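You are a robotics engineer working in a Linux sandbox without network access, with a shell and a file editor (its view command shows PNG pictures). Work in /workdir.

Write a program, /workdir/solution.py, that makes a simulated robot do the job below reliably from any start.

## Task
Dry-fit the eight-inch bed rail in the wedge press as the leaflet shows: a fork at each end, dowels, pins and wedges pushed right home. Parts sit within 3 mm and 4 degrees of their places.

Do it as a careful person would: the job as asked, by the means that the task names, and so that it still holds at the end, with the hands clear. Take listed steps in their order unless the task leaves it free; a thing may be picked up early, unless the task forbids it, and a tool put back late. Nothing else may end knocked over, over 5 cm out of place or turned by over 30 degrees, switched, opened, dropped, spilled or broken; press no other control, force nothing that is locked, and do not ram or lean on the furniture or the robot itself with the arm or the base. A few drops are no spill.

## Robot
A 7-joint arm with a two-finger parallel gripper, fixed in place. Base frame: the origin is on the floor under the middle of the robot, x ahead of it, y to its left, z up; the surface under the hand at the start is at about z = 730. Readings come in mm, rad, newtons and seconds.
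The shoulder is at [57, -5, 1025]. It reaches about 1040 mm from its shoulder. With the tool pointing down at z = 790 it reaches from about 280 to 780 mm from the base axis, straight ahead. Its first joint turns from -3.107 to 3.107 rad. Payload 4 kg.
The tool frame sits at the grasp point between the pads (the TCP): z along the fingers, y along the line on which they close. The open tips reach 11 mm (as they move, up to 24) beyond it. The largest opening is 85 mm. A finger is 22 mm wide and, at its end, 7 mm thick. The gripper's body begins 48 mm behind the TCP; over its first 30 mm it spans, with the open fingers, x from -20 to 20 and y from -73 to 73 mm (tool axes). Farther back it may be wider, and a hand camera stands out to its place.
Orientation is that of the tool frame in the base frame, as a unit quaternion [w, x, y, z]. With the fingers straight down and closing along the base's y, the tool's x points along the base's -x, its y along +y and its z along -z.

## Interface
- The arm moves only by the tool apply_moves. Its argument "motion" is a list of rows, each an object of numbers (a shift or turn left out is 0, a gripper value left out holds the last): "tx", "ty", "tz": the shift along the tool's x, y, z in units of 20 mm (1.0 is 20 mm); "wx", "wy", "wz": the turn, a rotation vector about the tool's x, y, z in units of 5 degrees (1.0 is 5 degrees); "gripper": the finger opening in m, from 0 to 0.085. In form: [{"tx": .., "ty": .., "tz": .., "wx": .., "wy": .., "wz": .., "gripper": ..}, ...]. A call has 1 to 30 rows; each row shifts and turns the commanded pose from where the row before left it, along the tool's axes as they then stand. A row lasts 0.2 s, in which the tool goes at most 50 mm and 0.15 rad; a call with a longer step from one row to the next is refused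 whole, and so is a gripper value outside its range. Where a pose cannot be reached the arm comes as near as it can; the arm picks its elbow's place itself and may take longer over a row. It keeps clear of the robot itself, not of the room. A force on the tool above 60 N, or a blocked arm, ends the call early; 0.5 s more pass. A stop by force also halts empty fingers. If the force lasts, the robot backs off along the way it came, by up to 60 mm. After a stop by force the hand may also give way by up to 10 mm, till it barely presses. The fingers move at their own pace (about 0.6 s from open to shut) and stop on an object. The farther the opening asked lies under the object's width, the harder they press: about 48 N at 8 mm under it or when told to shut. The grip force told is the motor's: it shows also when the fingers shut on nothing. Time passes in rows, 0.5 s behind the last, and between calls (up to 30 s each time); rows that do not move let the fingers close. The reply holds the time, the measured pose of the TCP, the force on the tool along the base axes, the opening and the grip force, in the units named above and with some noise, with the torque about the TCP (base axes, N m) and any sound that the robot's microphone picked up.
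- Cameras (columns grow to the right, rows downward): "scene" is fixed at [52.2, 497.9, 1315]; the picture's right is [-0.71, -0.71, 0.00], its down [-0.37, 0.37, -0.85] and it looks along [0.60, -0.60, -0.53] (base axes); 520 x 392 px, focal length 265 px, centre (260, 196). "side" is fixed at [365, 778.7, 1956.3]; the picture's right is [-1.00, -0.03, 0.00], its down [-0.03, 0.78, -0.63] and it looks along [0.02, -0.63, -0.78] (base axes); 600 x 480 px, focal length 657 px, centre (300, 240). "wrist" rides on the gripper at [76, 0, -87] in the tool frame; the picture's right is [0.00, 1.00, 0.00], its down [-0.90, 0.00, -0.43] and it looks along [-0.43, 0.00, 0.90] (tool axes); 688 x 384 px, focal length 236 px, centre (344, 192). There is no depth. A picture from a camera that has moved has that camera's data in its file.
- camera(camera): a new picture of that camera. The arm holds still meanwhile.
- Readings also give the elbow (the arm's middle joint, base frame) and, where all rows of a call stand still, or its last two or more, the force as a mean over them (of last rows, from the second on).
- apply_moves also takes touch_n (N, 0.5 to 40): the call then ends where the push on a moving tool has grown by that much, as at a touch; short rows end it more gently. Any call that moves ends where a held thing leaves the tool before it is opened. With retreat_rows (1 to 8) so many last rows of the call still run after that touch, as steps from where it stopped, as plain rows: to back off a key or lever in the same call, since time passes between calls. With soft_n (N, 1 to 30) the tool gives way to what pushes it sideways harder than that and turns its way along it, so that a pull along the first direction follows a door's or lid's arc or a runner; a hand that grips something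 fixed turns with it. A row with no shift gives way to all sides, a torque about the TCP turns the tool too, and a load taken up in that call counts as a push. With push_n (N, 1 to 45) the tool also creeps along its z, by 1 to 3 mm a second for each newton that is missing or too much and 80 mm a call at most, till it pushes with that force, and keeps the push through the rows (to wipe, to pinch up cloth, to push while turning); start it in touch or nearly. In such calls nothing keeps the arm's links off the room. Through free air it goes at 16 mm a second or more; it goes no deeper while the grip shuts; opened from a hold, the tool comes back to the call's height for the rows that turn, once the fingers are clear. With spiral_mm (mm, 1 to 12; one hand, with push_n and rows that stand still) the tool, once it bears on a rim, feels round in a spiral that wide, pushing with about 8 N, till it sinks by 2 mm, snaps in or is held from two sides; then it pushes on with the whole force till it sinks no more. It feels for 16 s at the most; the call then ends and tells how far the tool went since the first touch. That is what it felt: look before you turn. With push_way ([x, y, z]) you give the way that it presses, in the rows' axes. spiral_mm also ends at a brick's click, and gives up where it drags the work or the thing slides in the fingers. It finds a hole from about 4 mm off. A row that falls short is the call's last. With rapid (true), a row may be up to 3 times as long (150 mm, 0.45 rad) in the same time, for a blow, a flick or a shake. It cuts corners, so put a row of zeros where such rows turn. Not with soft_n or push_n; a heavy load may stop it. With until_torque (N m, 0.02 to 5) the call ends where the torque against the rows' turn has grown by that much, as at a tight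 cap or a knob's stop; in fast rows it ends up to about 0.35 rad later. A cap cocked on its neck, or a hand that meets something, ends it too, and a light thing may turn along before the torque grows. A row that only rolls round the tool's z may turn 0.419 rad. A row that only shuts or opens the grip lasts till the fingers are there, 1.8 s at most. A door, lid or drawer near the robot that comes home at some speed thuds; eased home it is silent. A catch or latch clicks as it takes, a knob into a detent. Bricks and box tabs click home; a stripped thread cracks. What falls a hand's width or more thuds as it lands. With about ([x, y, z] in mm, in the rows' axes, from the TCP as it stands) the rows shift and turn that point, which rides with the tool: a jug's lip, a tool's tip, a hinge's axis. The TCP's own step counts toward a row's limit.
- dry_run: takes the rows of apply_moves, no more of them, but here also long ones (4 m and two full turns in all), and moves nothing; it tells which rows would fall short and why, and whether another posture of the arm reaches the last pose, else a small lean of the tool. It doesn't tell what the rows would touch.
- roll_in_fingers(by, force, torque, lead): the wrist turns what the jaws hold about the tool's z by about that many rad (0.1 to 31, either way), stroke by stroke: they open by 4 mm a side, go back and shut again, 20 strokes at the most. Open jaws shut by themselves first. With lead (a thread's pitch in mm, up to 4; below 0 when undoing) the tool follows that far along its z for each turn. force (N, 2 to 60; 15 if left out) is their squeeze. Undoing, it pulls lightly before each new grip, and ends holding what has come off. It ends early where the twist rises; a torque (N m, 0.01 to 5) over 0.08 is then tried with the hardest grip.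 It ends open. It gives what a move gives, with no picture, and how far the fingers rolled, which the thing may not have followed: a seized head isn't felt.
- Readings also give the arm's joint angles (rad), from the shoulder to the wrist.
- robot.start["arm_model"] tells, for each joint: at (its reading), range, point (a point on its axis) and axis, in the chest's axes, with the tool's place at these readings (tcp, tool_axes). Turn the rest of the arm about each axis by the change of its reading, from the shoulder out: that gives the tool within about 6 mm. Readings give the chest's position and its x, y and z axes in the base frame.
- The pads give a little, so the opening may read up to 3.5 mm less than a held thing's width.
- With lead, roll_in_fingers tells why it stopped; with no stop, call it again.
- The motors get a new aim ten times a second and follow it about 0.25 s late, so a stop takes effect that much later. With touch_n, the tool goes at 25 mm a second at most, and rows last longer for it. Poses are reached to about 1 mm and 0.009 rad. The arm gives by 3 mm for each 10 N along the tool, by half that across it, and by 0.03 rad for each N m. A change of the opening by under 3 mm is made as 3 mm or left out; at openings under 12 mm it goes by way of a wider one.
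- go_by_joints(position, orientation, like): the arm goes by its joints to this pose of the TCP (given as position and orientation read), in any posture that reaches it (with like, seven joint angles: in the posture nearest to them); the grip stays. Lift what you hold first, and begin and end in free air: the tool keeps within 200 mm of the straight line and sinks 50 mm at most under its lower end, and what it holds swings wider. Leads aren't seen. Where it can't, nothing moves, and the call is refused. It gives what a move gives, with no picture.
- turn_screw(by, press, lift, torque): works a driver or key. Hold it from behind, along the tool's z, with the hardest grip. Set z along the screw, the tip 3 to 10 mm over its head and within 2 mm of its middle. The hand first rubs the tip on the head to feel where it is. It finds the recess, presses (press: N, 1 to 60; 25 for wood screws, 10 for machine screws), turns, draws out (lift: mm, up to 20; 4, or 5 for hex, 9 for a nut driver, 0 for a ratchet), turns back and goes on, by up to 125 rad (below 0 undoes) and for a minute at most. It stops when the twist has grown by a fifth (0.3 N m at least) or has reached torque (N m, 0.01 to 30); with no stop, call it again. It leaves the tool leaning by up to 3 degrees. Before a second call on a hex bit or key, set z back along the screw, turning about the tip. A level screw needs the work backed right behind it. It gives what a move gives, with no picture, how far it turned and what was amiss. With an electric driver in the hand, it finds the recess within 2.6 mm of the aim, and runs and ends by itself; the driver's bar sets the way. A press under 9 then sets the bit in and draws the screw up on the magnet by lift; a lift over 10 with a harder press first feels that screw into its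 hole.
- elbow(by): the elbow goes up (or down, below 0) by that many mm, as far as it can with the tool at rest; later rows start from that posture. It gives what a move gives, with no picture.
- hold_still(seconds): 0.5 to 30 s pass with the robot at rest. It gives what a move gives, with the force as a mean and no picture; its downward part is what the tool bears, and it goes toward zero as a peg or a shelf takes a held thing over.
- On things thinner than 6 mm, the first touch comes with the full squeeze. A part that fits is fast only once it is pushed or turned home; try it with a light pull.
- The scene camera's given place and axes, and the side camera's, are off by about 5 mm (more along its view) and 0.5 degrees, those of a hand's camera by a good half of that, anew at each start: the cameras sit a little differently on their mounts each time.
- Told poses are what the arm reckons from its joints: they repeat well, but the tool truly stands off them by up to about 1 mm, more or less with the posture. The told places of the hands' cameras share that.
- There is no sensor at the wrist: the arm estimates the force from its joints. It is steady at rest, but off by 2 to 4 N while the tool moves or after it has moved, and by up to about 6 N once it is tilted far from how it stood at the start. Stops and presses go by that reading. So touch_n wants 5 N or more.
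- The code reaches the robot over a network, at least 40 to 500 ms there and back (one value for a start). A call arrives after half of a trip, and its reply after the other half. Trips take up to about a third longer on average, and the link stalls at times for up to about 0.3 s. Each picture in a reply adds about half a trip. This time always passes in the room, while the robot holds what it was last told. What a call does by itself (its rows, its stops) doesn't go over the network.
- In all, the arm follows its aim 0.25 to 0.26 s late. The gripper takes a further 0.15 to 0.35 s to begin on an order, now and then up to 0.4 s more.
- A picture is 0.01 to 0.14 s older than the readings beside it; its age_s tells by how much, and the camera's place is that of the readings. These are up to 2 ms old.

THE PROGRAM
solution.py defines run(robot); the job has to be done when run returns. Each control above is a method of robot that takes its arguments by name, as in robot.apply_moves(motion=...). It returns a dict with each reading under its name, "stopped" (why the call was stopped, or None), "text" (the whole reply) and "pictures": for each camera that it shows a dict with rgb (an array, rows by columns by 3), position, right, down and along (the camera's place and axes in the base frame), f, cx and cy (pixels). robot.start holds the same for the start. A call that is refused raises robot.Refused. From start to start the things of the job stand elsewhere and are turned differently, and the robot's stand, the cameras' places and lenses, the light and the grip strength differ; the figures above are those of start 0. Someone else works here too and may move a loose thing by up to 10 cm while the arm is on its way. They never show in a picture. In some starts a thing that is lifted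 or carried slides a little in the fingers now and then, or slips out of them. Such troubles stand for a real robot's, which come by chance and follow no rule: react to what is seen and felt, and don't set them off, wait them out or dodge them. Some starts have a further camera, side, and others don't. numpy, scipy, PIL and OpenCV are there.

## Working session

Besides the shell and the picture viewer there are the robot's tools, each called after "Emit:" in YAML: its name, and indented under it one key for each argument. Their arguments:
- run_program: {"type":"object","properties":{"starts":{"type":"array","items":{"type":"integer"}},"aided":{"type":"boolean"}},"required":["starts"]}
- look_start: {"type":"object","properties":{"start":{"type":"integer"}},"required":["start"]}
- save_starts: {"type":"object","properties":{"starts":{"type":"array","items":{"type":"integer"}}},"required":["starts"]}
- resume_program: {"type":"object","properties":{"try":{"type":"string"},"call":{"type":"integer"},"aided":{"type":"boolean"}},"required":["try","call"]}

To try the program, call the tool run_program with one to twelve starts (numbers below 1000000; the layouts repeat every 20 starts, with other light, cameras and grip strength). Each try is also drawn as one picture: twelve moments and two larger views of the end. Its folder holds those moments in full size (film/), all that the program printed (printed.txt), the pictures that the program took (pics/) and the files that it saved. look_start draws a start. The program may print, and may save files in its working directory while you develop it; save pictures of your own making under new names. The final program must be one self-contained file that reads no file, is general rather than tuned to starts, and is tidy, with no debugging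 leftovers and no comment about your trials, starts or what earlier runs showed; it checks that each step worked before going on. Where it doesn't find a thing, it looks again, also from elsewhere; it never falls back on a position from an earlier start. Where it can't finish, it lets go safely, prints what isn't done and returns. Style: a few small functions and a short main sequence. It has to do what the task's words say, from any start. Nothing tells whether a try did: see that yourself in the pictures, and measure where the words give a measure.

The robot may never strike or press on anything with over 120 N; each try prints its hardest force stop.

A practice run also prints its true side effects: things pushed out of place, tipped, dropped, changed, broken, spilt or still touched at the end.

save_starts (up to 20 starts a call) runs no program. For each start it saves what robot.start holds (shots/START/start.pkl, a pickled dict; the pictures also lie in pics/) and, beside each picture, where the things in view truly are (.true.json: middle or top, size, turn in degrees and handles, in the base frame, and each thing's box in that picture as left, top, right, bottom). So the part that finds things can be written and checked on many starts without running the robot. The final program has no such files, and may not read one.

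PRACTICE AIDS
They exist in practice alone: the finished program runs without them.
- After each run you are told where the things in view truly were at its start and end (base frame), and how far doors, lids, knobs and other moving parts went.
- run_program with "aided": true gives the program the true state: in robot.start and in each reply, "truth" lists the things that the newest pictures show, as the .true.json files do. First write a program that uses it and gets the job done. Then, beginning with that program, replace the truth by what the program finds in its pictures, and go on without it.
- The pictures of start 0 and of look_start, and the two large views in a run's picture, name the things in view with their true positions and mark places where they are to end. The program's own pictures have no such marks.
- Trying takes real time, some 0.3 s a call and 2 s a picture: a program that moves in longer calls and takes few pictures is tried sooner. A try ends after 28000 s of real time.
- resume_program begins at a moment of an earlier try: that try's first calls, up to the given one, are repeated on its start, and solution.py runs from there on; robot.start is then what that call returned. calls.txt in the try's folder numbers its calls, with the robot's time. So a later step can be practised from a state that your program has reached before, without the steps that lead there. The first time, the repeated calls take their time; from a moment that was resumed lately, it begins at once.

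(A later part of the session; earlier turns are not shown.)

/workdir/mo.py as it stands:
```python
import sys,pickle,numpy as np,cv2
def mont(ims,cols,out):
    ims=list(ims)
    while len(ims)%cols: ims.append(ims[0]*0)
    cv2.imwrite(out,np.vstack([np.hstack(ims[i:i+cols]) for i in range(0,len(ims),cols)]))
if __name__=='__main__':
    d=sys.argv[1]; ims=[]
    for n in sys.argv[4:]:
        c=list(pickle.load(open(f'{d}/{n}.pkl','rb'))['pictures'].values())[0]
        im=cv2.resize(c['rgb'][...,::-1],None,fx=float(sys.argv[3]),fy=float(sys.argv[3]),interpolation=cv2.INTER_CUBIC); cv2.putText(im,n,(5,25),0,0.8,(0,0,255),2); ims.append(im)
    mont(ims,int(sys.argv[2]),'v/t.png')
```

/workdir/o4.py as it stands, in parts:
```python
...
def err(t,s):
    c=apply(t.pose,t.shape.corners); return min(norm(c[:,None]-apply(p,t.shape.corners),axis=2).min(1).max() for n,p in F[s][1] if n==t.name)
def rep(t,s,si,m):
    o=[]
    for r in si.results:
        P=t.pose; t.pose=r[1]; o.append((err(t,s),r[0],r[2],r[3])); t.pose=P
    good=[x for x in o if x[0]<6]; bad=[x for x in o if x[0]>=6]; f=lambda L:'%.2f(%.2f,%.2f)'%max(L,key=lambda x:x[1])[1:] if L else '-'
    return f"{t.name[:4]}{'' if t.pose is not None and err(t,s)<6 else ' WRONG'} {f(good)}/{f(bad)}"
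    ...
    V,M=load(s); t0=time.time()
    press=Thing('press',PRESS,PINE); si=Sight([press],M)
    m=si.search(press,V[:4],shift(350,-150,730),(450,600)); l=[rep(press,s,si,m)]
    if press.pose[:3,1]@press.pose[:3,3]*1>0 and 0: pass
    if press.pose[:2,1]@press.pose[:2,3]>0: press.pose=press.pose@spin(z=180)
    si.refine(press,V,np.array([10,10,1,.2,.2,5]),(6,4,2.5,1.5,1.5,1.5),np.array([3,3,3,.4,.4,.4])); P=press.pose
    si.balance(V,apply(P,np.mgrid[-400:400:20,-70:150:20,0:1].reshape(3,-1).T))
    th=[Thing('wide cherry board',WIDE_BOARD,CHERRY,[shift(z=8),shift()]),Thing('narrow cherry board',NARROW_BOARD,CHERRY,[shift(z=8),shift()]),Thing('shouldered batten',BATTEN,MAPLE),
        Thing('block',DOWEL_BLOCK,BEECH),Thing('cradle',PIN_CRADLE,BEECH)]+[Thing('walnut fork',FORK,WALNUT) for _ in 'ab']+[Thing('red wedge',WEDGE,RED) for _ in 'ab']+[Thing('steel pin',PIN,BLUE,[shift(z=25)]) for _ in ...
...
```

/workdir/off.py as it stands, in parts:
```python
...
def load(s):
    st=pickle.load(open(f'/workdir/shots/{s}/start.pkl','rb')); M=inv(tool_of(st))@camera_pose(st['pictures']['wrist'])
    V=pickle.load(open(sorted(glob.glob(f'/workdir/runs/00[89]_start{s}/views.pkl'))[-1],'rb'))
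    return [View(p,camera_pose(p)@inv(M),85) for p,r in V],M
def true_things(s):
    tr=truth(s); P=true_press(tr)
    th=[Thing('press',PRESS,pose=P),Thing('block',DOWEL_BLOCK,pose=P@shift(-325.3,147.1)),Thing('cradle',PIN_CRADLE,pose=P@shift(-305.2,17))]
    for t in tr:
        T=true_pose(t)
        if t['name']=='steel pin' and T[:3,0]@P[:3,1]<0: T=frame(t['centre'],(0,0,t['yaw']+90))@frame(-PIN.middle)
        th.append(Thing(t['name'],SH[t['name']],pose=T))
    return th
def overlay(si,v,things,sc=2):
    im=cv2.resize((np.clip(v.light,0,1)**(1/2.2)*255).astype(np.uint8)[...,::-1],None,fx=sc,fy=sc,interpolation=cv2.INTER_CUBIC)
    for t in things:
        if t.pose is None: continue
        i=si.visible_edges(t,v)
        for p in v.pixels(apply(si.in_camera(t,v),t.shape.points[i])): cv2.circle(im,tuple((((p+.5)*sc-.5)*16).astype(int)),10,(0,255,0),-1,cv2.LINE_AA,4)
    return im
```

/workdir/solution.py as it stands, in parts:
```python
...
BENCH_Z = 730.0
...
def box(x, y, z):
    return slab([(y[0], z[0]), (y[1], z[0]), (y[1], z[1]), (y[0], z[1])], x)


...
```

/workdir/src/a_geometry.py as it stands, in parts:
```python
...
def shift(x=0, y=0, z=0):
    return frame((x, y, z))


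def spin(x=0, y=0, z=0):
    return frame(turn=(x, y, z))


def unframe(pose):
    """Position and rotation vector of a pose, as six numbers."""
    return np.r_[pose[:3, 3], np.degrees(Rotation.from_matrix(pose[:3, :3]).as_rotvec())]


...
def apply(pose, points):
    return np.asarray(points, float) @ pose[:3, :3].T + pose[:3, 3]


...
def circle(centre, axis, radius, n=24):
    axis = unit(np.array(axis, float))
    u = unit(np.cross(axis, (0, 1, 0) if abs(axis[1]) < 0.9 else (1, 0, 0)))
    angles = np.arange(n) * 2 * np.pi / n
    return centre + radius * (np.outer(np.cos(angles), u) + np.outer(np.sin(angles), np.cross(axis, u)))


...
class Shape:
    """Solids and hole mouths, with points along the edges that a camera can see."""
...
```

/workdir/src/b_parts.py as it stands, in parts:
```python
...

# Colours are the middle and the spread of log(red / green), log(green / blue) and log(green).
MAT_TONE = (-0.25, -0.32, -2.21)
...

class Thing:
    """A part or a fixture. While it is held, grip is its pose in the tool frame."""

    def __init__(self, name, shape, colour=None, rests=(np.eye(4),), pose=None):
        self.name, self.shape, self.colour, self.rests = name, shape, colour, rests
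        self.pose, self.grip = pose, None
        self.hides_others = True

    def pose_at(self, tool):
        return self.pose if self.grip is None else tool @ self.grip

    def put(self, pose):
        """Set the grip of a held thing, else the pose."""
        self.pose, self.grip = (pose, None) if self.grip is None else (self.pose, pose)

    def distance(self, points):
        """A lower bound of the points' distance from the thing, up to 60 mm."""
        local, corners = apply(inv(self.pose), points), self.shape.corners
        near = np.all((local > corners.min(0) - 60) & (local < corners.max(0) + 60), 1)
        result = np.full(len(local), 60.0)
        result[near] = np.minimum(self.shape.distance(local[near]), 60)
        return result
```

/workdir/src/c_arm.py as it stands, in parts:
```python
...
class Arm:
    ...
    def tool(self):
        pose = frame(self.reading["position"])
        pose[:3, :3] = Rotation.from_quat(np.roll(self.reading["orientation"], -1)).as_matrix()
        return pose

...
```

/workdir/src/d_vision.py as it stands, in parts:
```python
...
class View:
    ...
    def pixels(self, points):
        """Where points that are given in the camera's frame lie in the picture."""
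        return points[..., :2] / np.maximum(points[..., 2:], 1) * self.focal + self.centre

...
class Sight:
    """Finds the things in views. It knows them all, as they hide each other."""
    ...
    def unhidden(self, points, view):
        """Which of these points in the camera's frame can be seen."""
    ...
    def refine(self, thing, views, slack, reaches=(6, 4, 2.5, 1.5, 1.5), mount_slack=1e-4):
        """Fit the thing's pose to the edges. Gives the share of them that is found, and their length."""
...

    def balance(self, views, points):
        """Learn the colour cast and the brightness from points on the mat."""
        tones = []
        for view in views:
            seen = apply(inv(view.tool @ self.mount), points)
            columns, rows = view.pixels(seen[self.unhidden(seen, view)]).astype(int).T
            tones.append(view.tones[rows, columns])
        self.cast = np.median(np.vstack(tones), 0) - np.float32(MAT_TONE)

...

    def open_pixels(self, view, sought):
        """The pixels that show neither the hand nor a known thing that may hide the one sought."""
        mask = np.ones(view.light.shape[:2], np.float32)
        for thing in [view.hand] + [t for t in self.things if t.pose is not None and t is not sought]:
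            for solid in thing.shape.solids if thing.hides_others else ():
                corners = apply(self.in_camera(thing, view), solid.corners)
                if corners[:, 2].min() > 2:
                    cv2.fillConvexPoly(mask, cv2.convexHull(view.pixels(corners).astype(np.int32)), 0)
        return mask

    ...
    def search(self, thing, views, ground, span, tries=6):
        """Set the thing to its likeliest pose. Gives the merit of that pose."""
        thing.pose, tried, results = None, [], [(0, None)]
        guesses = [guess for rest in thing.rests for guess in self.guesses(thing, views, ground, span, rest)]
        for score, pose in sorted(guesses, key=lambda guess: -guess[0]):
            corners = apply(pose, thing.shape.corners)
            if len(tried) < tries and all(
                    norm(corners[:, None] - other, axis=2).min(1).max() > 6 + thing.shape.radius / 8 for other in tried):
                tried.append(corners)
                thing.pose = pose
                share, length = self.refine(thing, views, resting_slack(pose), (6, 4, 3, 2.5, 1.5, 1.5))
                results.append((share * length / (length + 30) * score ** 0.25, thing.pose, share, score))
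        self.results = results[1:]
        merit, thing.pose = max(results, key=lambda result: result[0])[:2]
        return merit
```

```bash
cd /workdir && python - <<'E'
p='/workdir/src/b_parts.py'; s=open(p).read()
a=s.index('# Colours are'); b=s.index('\n\nclass Thing')
s=s[:a]+'''# A tone is log(red / green), log(green / blue) and log(green). A colour runs from a shaded to a lit tone.
MAT_TONE = (-0.25, -0.32, -2.21)
PINE = (0.58, 0.86, -2.8), (0.28, 0.52, -0.4)
BEECH = (0.40, 0.68, -2.2), (0.23, 0.42, -0.4)
CHERRY = (0.85, 0.77, -3.1), (0.38, 0.47, -0.4)
MAPLE = (0.16, 0.31, -1.2), (0.10, 0.27, 0.0)
WALNUT = (0.77, 0.50, -4.7), (0.69, 0.49, -2.6)
BLUE = (-1.0, -1.07, -3.1), (-0.65, -0.81, -1.4)
RED = (1.55, 0.33, -3.1), (1.0, 0.20, -1.4)
'''+s[b:]
open(p,'w').write(s)
p='/workdir/src/d_vision.py'; s=open(p).read()
a=s.index('    def balance('); b=s.index('    def open_pixels')
s=s[:a]+'''    def balance(self, views):
        """Learn the colour cast and the brightness from the mat, the bluest wide area at the bench's height."""
        points, tones = np.mgrid[0:700:15, -700:400:15, BENCH_Z:BENCH_Z + 1].reshape(3, -1).T, []
        for view in views:
            seen = apply(inv(view.tool @ self.mount), points)
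            columns, rows = view.pixels(seen[self.unhidden(seen, view)]).astype(int).T
            tones.append(view.tones[rows, columns])
        tones = np.vstack(tones)
        warmth = tones[:, 0] + tones[:, 1]
        self.cast = np.median(tones[warmth < np.percentile(warmth, 8) + 0.25], 0) - np.float32(MAT_TONE)

    def likeness(self, view, colour):
        """How well each pixel matches the colour."""
        (shaded, lit), tones = np.float32(colour), view.tones - self.cast
        expected = shaded + (lit - shaded) * np.clip((tones[..., 2:] - shaded[2]) / (lit[2] - shaded[2]), 0, 1)
        spread = np.float32([0.1 + 0.06 * abs(shaded[0]), 0.1 + 0.04 * abs(shaded[1]), 0.35])
        return 1 / (1 + (np.sum(((tones - expected) / spread) ** 2, 2) / 5) ** 3)

'''+s[b:]
s=s.replace("(6, 4, 3, 2.5, 1.5, 1.5))","(8, 6, 5, 4, 3, 2.5, 1.5, 1.5))")
open(p,'w').write(s)
p='/workdir/o4.py'; s=open(p).read()
s=s.replace("si=Sight([press],M)","si=Sight([press],M); si.balance(V[:4])")
s=s.replace("l=[rep(press,s,si,m)]","l=[str(si.cast)+'%.2f'%m]")
s=s.replace("si.refine(press,V,np.array([10,10,1,.2,.2,5]),(6,4,2.5,1.5,1.5,1.5),np.array([3,3,3,.4,.4,.4])); P=press.pose","r=si.refine(press,V,np.array([10,10,1,.2,.2,5]),(10,8,6,5,4,3,2.5,1.5,1.5),np.array([3,3,3,.4,.4,.4])); P=press.pose; l.append('cal %.2f %.1f'%(r[0],err(press,s)))")
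s=s.replace("    si.balance(V,apply(P,np.mgrid[-400:400:20,-70:150:20,0:1].reshape(3,-1).T))\n","")
s=s.replace("[shift(z=8),shift()]","[shift(z=4)]")
open(p,'w').write(s)
E
(OMP_NUM_THREADS=1 python o4.py 0 1 2 3 4 5 6 7 8 9 > a.txt & OMP_NUM_THREADS=1 python o4.py 10 11 12 13 14 15 16 17 18 19 > b.txt; wait; cat a.txt b.txt | sed 's/([0-9.]*,/(/g; s/0\././g'| cut -c1-150,290-)
```

```text
0 27 s [-.05 -.05  .18].67 cal .83 .1 wide .73(.47)/.42(.34) narr .76(.63)/.47(.42) shou .75(.87)/.51(.59) bloc .74(.95)/.21(.53) crad .69(.65)/.33(.5
1 24 s [-.02 -.    .46].47 cal .85 .2 wide .66(.44)/.32(.24) narr .65(.68)/.48(.40) shou .71(.46)/.49(.42) bloc .74(.93)/.24(.61) crad .70(.64)/.42(.5
2 24 s [-.1  -.04  .  ].67 cal .89 .1 wide .73(.48)/.41(.32) narr .79(.56)/.50(.37) shou .89(.91)/.57(.61) bloc .76(.94)/.23(.62) crad .74(.68)/.24(.5
3 24 s [-.12 -.08  .21].42 cal .84 .2 wide .75(.47)/.40(.27) narr .78(.63)/.54(.42) shou .82(.90)/.53(.56) bloc .75(.94)/.22(.61) crad .65(.67)/.25(.5
4 24 s [.13 .2  .21].60 cal .87 .4 wide .67(.45)/.37(.26) narr .71(.64)/.47(.43) shou .82(.71)/.56(.51) bloc .78(.93)/.23(.60) crad .69(.66)/.34(.56) 
5 23 s [-.14 -.25 -1.13].60 cal .85 .2 wide .70(.44)/.38(.29) narr .74(.55)/.48(.31) shou .79(.82)/.56(.54) bloc .75(.86)/.22(.57) crad .70(.67)/.28(.2)
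6 24 s [ .09 -.03 -.11].56 cal .89 .1 wide .78(.46)/.44(.30) narr .76(.55)/.44(.37) shou .81(.84)/.50(.51) bloc .81(.93)/.26(.62) crad .74(.67)/.37(.5
7 26 s [-.06 -.02  .23].47 cal .90 .3 wide .71(.44)/.39(.28) narr .78(.59)/.47(.32) shou .85(.89)/.54(.60) bloc .78(.95)/.23(.62) crad .73(.65)/.32(.5
8 25 s [ .01 -.07  .2 ].56 cal .69 .4 wide .59(.49)/.39(.38) narr .55(.61)/.35(.31) shou .71(.86)/.47(.56) bloc .61(.94)/.19(.53) crad .56(.62)/.23(.5
9 25 s [-.04  .06  .3 ].52 cal .86 .2 wide .78(.49)/.51(.25) narr .66(.66)/.47(.46) shou .84(.84)/.61(.56) bloc .80(.94)/.27(.61) crad .69(.68)/.25(.5
10 27 s [.07 .1  .38].73 cal .92 .2 wide .73(.38)/.43(.28) narr .79(.63)/.45(.33) shou .84(.77)/.55(.46) bloc .85(.93)/.29(.61) crad .69(.55)/.34(.53)
11 25 s [-.05  .01  .22].52 cal .87 .1 wide .73(.44)/.41(.24) narr .80(.50)/.25(.22) shou .74(.65)/.46(.53) bloc .76(.94)/.21(.54) crad .73(.67)/.35(.
12 24 s [-.1  -.06 -.03].52 cal .89 .1 wide .78(.49)/.41(.34) narr .78(.55)/.15(.23) shou .87(.89)/.53(.55) bloc .81(.93)/.23(.52) crad .73(.65)/.32(.
13 25 s [.   .13 .07].68 cal .92 .2 wide .75(.44)/.44(.32) narr .81(.65)/.53(.36) shou .85(.89)/.62(.62) bloc .82(.94)/.31(.62) crad .73(.60)/.43(.53)
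14 25 s [ .08  .07 -.18].62 cal .88 .1 wide .68(.39)/.46(.25) narr .75(.57)/.47(.32) shou .83(.90)/.54(.55) bloc .77(.94)/.23(.53) crad .73(.65)/.35(.
15 24 s [-.03 -.04  .38].48 cal .86 .0 wide .69(.39)/.37(.26) narr .67(.63)/.37(.32) shou .84(.86)/.53(.50) bloc .76(.95)/.27(.62) crad .70(.63)/.29(.
16 24 s [-.08 -.07 -.13].47 cal .89 .2 wide .71(.39)/.43(.29) narr .78(.60)/.52(.40) shou .84(.86)/.63(.62) bloc .80(.94)/.39(.62) crad .74(.62)/.32(.
17 25 s [-.02 -.1   .35].60 cal .90 .0 wide .76(.50)/.42(.28) narr .76(.60)/.20(.31) shou .84(.90)/.58(.58) bloc .85(.94)/.29(.62) crad .71(.64)/.29(.
18 26 s [-.13 -.18 -.03].47 cal .84 .2 wide .71(.50)/.38(.36) narr .81(.63)/.58(.32) shou .83(.92)/.55(.62) bloc .84(.94)/.33(.62) crad .65(.64)/.29(.0)
19 26 s [-.04  .08 -.22].47 cal .83 .0 wide .71(.47)/.24(.26) narr .75(.56)/.47(.29) shou .83(.90)/.51(.55) bloc .76(.93)/.21(.54) crad .70(.70)/.31(.
```

```bash
cd /workdir && grep -c WRONG a.txt b.txt; cat a.txt b.txt | sed 's/([0-9.]*,[0-9.]*)//g; s/0\././g; s/.*waln \(.*\) waln/waln \1 waln/'; cat > o7.py <<'E'
from off import *
F=pickle.load(open('fitted.pkl','rb')); ims=[]
for s in (0,3,12,17):
    V,M=load(s); th=true_things(s); si=Sight(th,M); si.mount=F[s][0]; P=F[s][1][0][1]
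    v=V[8]; im=overlay(si,v,[],1)
    L=P@shift(-413,-76,0)@spin(x=-55)
    # grid of leaflet plane guess
    for u in np.linspace(-212,212,60):
        for w in (0,-100,-200,-300):
            p=v.pixels(apply(inv(v.tool@si.mount)@L,[[u,w,0]]))[0]; cv2.circle(im,tuple(p.astype(int)),1,(0,255,0),-1)
    ims.append(im)
    v=V[7]; im=overlay(si,v,[],1)
    for u in np.linspace(-212,212,60):
        for w in (0,-100,-200,-300):
            p=v.pixels(apply(inv(v.tool@si.mount)@L,[[u,w,0]]))[0]; cv2.circle(im,tuple(p.astype(int)),1,(0,255,0),-1)
    ims.append(im)
mont(ims,2,'v/t.png')
E
python o7.py
```

```text
a.txt:0
b.txt:0
waln .66/.23 waln .66/.25 red  .73/- red  .68/.30 stee .49/.42 stee .47/.35
waln .67/.23 waln .67/.26 red  .74/- red  .72/.44 stee .50/.38 stee .49/.45
waln .77/- waln .76/.31 red  .76/- red  .74/.32 stee .54/.42 stee .49/.46
waln .74/.32 waln .68/.19 red  .74/- red  .71/.30 stee .52/.35 stee .45/.35
waln .74/.24 waln .73/.25 red  .73/- red  .73/.33 stee .58/.40 stee .55/.43
waln .65/.24 waln .62/.24 red  .72/.27 red  .72/.33 stee .51/.39 stee .48/.40
waln .77/.30 waln .75/.30 red  .78/- red  .76/.36 stee .57/.40 stee .56/.40
waln .77/.23 waln .78/.23 red  .75/- red  .74/.35 stee .62/.40 stee .54/.40
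waln .48/.16 waln .38/.18 red  .63/- red  .59/.25 stee .41/.31 stee .47/.35
waln .68/.27 waln .71/.25 red  .73/- red  .73/.30 stee .55/.38 stee .54/.47
waln .76/.31 waln .76/.29 red  .76/.37 red  .75/.37 stee .65/.54 stee .58/.54
waln .74/.24 waln .72/.27 red  .77/- red  .73/.34 stee .56/.35 stee .47/.35
waln .76/.28 waln .73/.31 red  .76/- red  .72/.28 stee .59/.46 stee .59/.42
waln .77/- waln .67/.23 red  .79/.24 red  .73/.47 stee .64/.47 stee .65/.47
waln .71/- waln .68/.19 red  .73/- red  .72/.33 stee .55/.39 stee .52/.39
waln .67/.26 waln .66/.24 red  .72/- red  .67/.38 stee .54/.33 stee .54/.40
waln .70/- waln .69/.29 red  .76/- red  .75/.32 stee .56/.48 stee .54/.48
waln .76/.36 waln .71/.31 red  .76/- red  .74/.34 stee .55/.45 stee .54/.49
waln .72/.23 waln .73/.24 red  .73/.31 red  .70/.31 stee .59/.33 stee .58/.44
waln .70/.25 waln .62/.25 red  .69/- red  .69/.32 stee .51/.37 stee .46/.36
```

View /workdir/v/t.png

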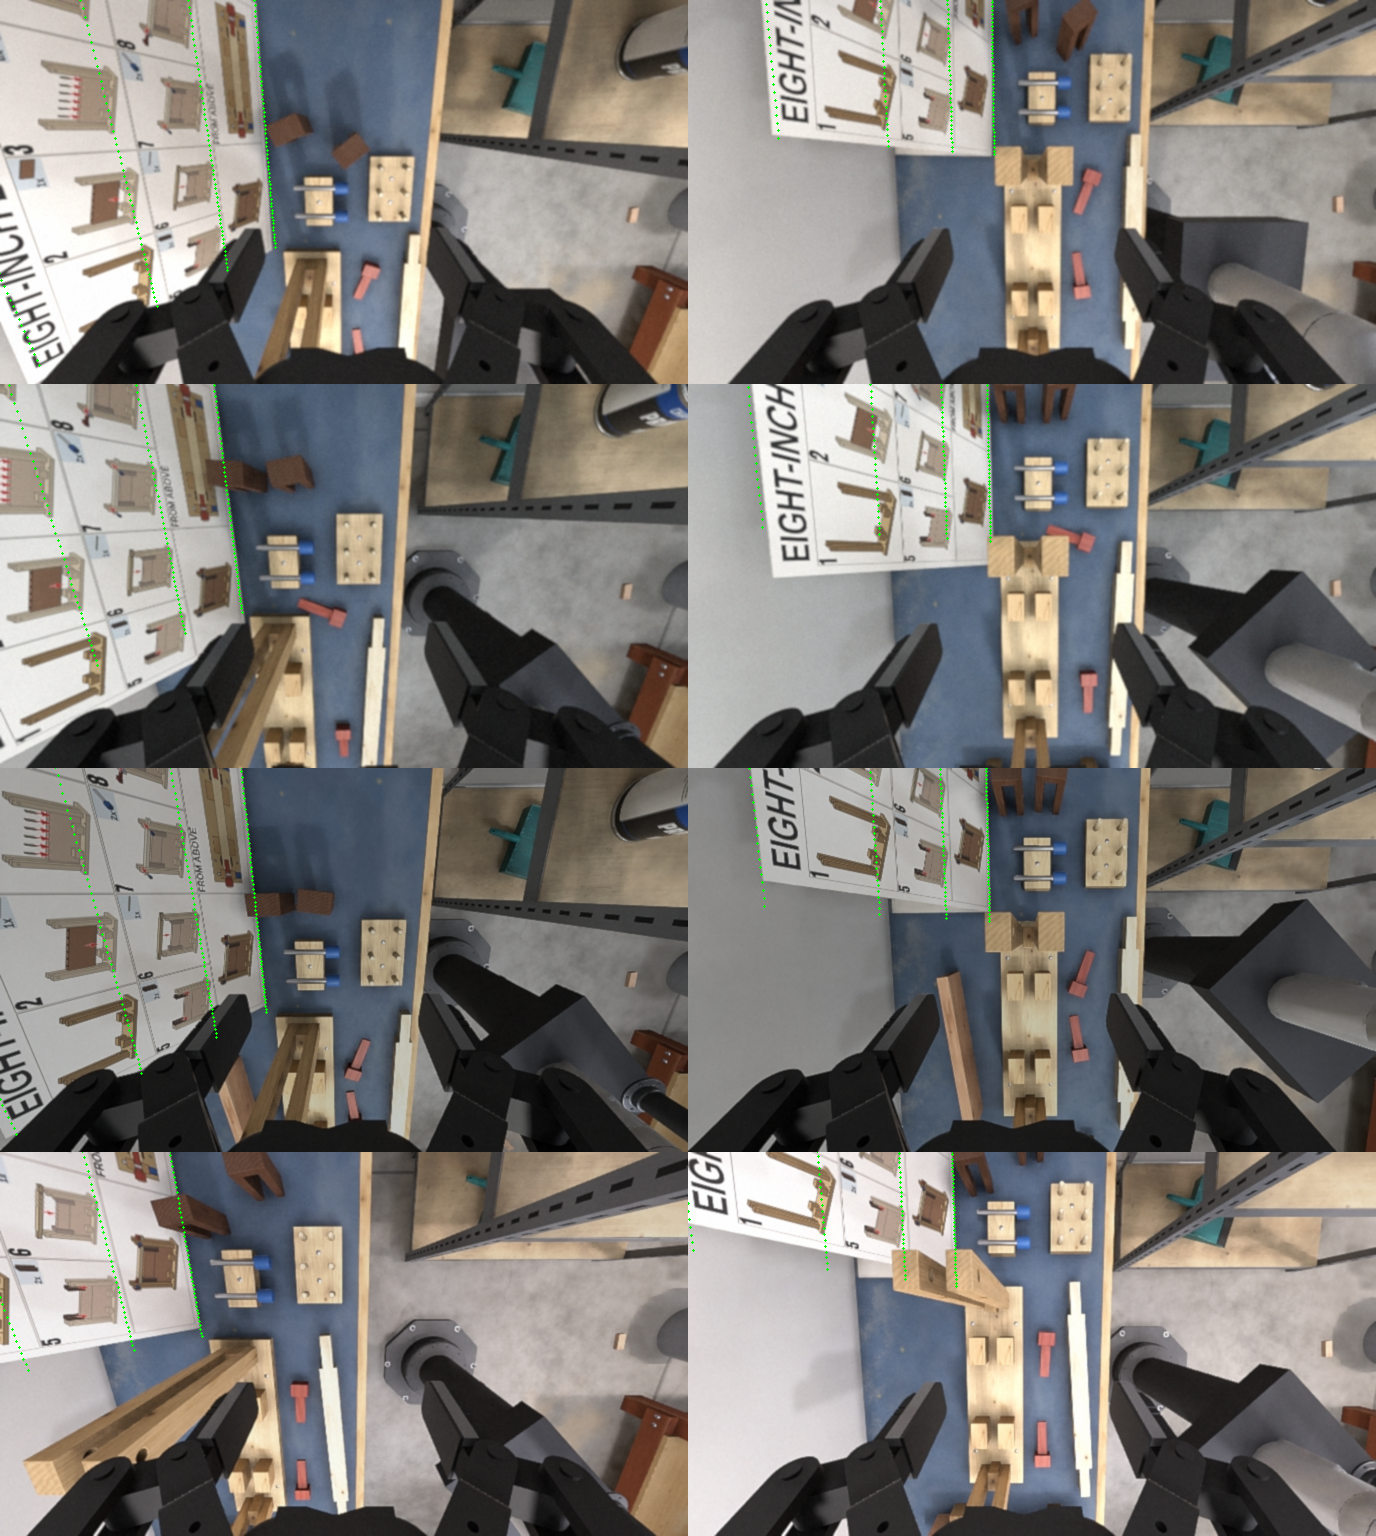

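```bash
cd /workdir && cat > o8.py <<'E'
from off import *
F=pickle.load(open('fitted.pkl','rb'))
for s in range(20):
    V,M=load(s); th=true_things(s); si=Sight(th,M); si.mount=F[s][0]; P=F[s][1][0][1]
    for t,(n,p) in zip(th,F[s][1]): t.pose=p
    L=Thing('leaflet',Shape([box((-212,212),(-304,0),(-1,0))],spacing=6)); si.things.append(L); R=[]
    for x in range(-520,-300,12):
        L.pose=P@shift(x,-76,2)@spin(x=-55); r=si.refine(L,V[:2]+V[6:10],np.array([10,3,3,1,.3,.3]),(5,3,2,1.5)); R.append((r[0],unframe(inv(P)@L.pose)))
    b=max(R,key=lambda r:r[0]); print(s,round(b[0],2),b[1],round(np.median([r[0] for r in R]),2))
E
python o8.py; cat runs/009_start10/calls.txt | head -5
```

```text
0 0.91 [-411.22  -78.59    1.32  -59.98    0.45   -0.86] 0.46
1 0.82 [-412.74  -84.65    0.45  -60.08    0.17   -0.61] 0.4
2 0.87 [-431.17  -74.55    0.78  -60.23   -0.33    0.38] 0.36
3 0.57 [-368.79  -73.16    3.05  -56.99   -1.15   -0.06] 0.38
4 0.87 [-465.37  -86.46    1.93  -60.31   -0.41    0.76] 0.27
5 0.87 [-432.53  -76.76   -0.26  -59.89   -0.52    0.32] 0.36
6 0.92 [-406.3   -80.02    0.5   -60.09    0.41   -1.24] 0.51
7 0.88 [-432.48  -76.58    0.38  -60.14   -0.26    0.21] 0.41
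8 0.5 [-433.57  -75.58    3.32  -55.89   -0.71   -0.3 ] 0.29
9 0.6 [-442.93  -75.6     5.28  -54.39   -0.66   -0.05] 0.39
10 0.87 [-407.24  -73.74    0.8   -60.23   -0.07    0.18] 0.44
11 0.93 [-410.47  -80.72    0.63  -60.05   -0.9     1.39] 0.49
12 0.83 [-432.43  -75.54    3.68  -59.21   -0.35    0.02] 0.35
13 0.91 [-433.68  -83.87    0.8   -60.09   -0.27    0.4 ] 0.48
14 0.9 [-421.12  -78.63    0.5   -60.08    0.13   -0.55] 0.44
15 0.87 [-465.82  -82.84    1.79  -60.2    -0.07    0.16] 0.42
16 0.83 [-457.83  -83.84    0.98  -60.27    0.34   -0.84] 0.33
17 0.94 [-432.74  -75.82    3.27  -60.16    0.15    0.14] 0.38
18 0.65 [-433.14  -75.81    4.02  -55.89   -0.39   -0.12] 0.42
19 0.91 [-412.87  -80.2     0.64  -60.09    0.39   -1.  ] 0.42
1 2.0 s apply_moves
2 2.1 s camera
3 5.3 s apply_moves
4 5.5 s camera
5 8.0 s apply_moves
```

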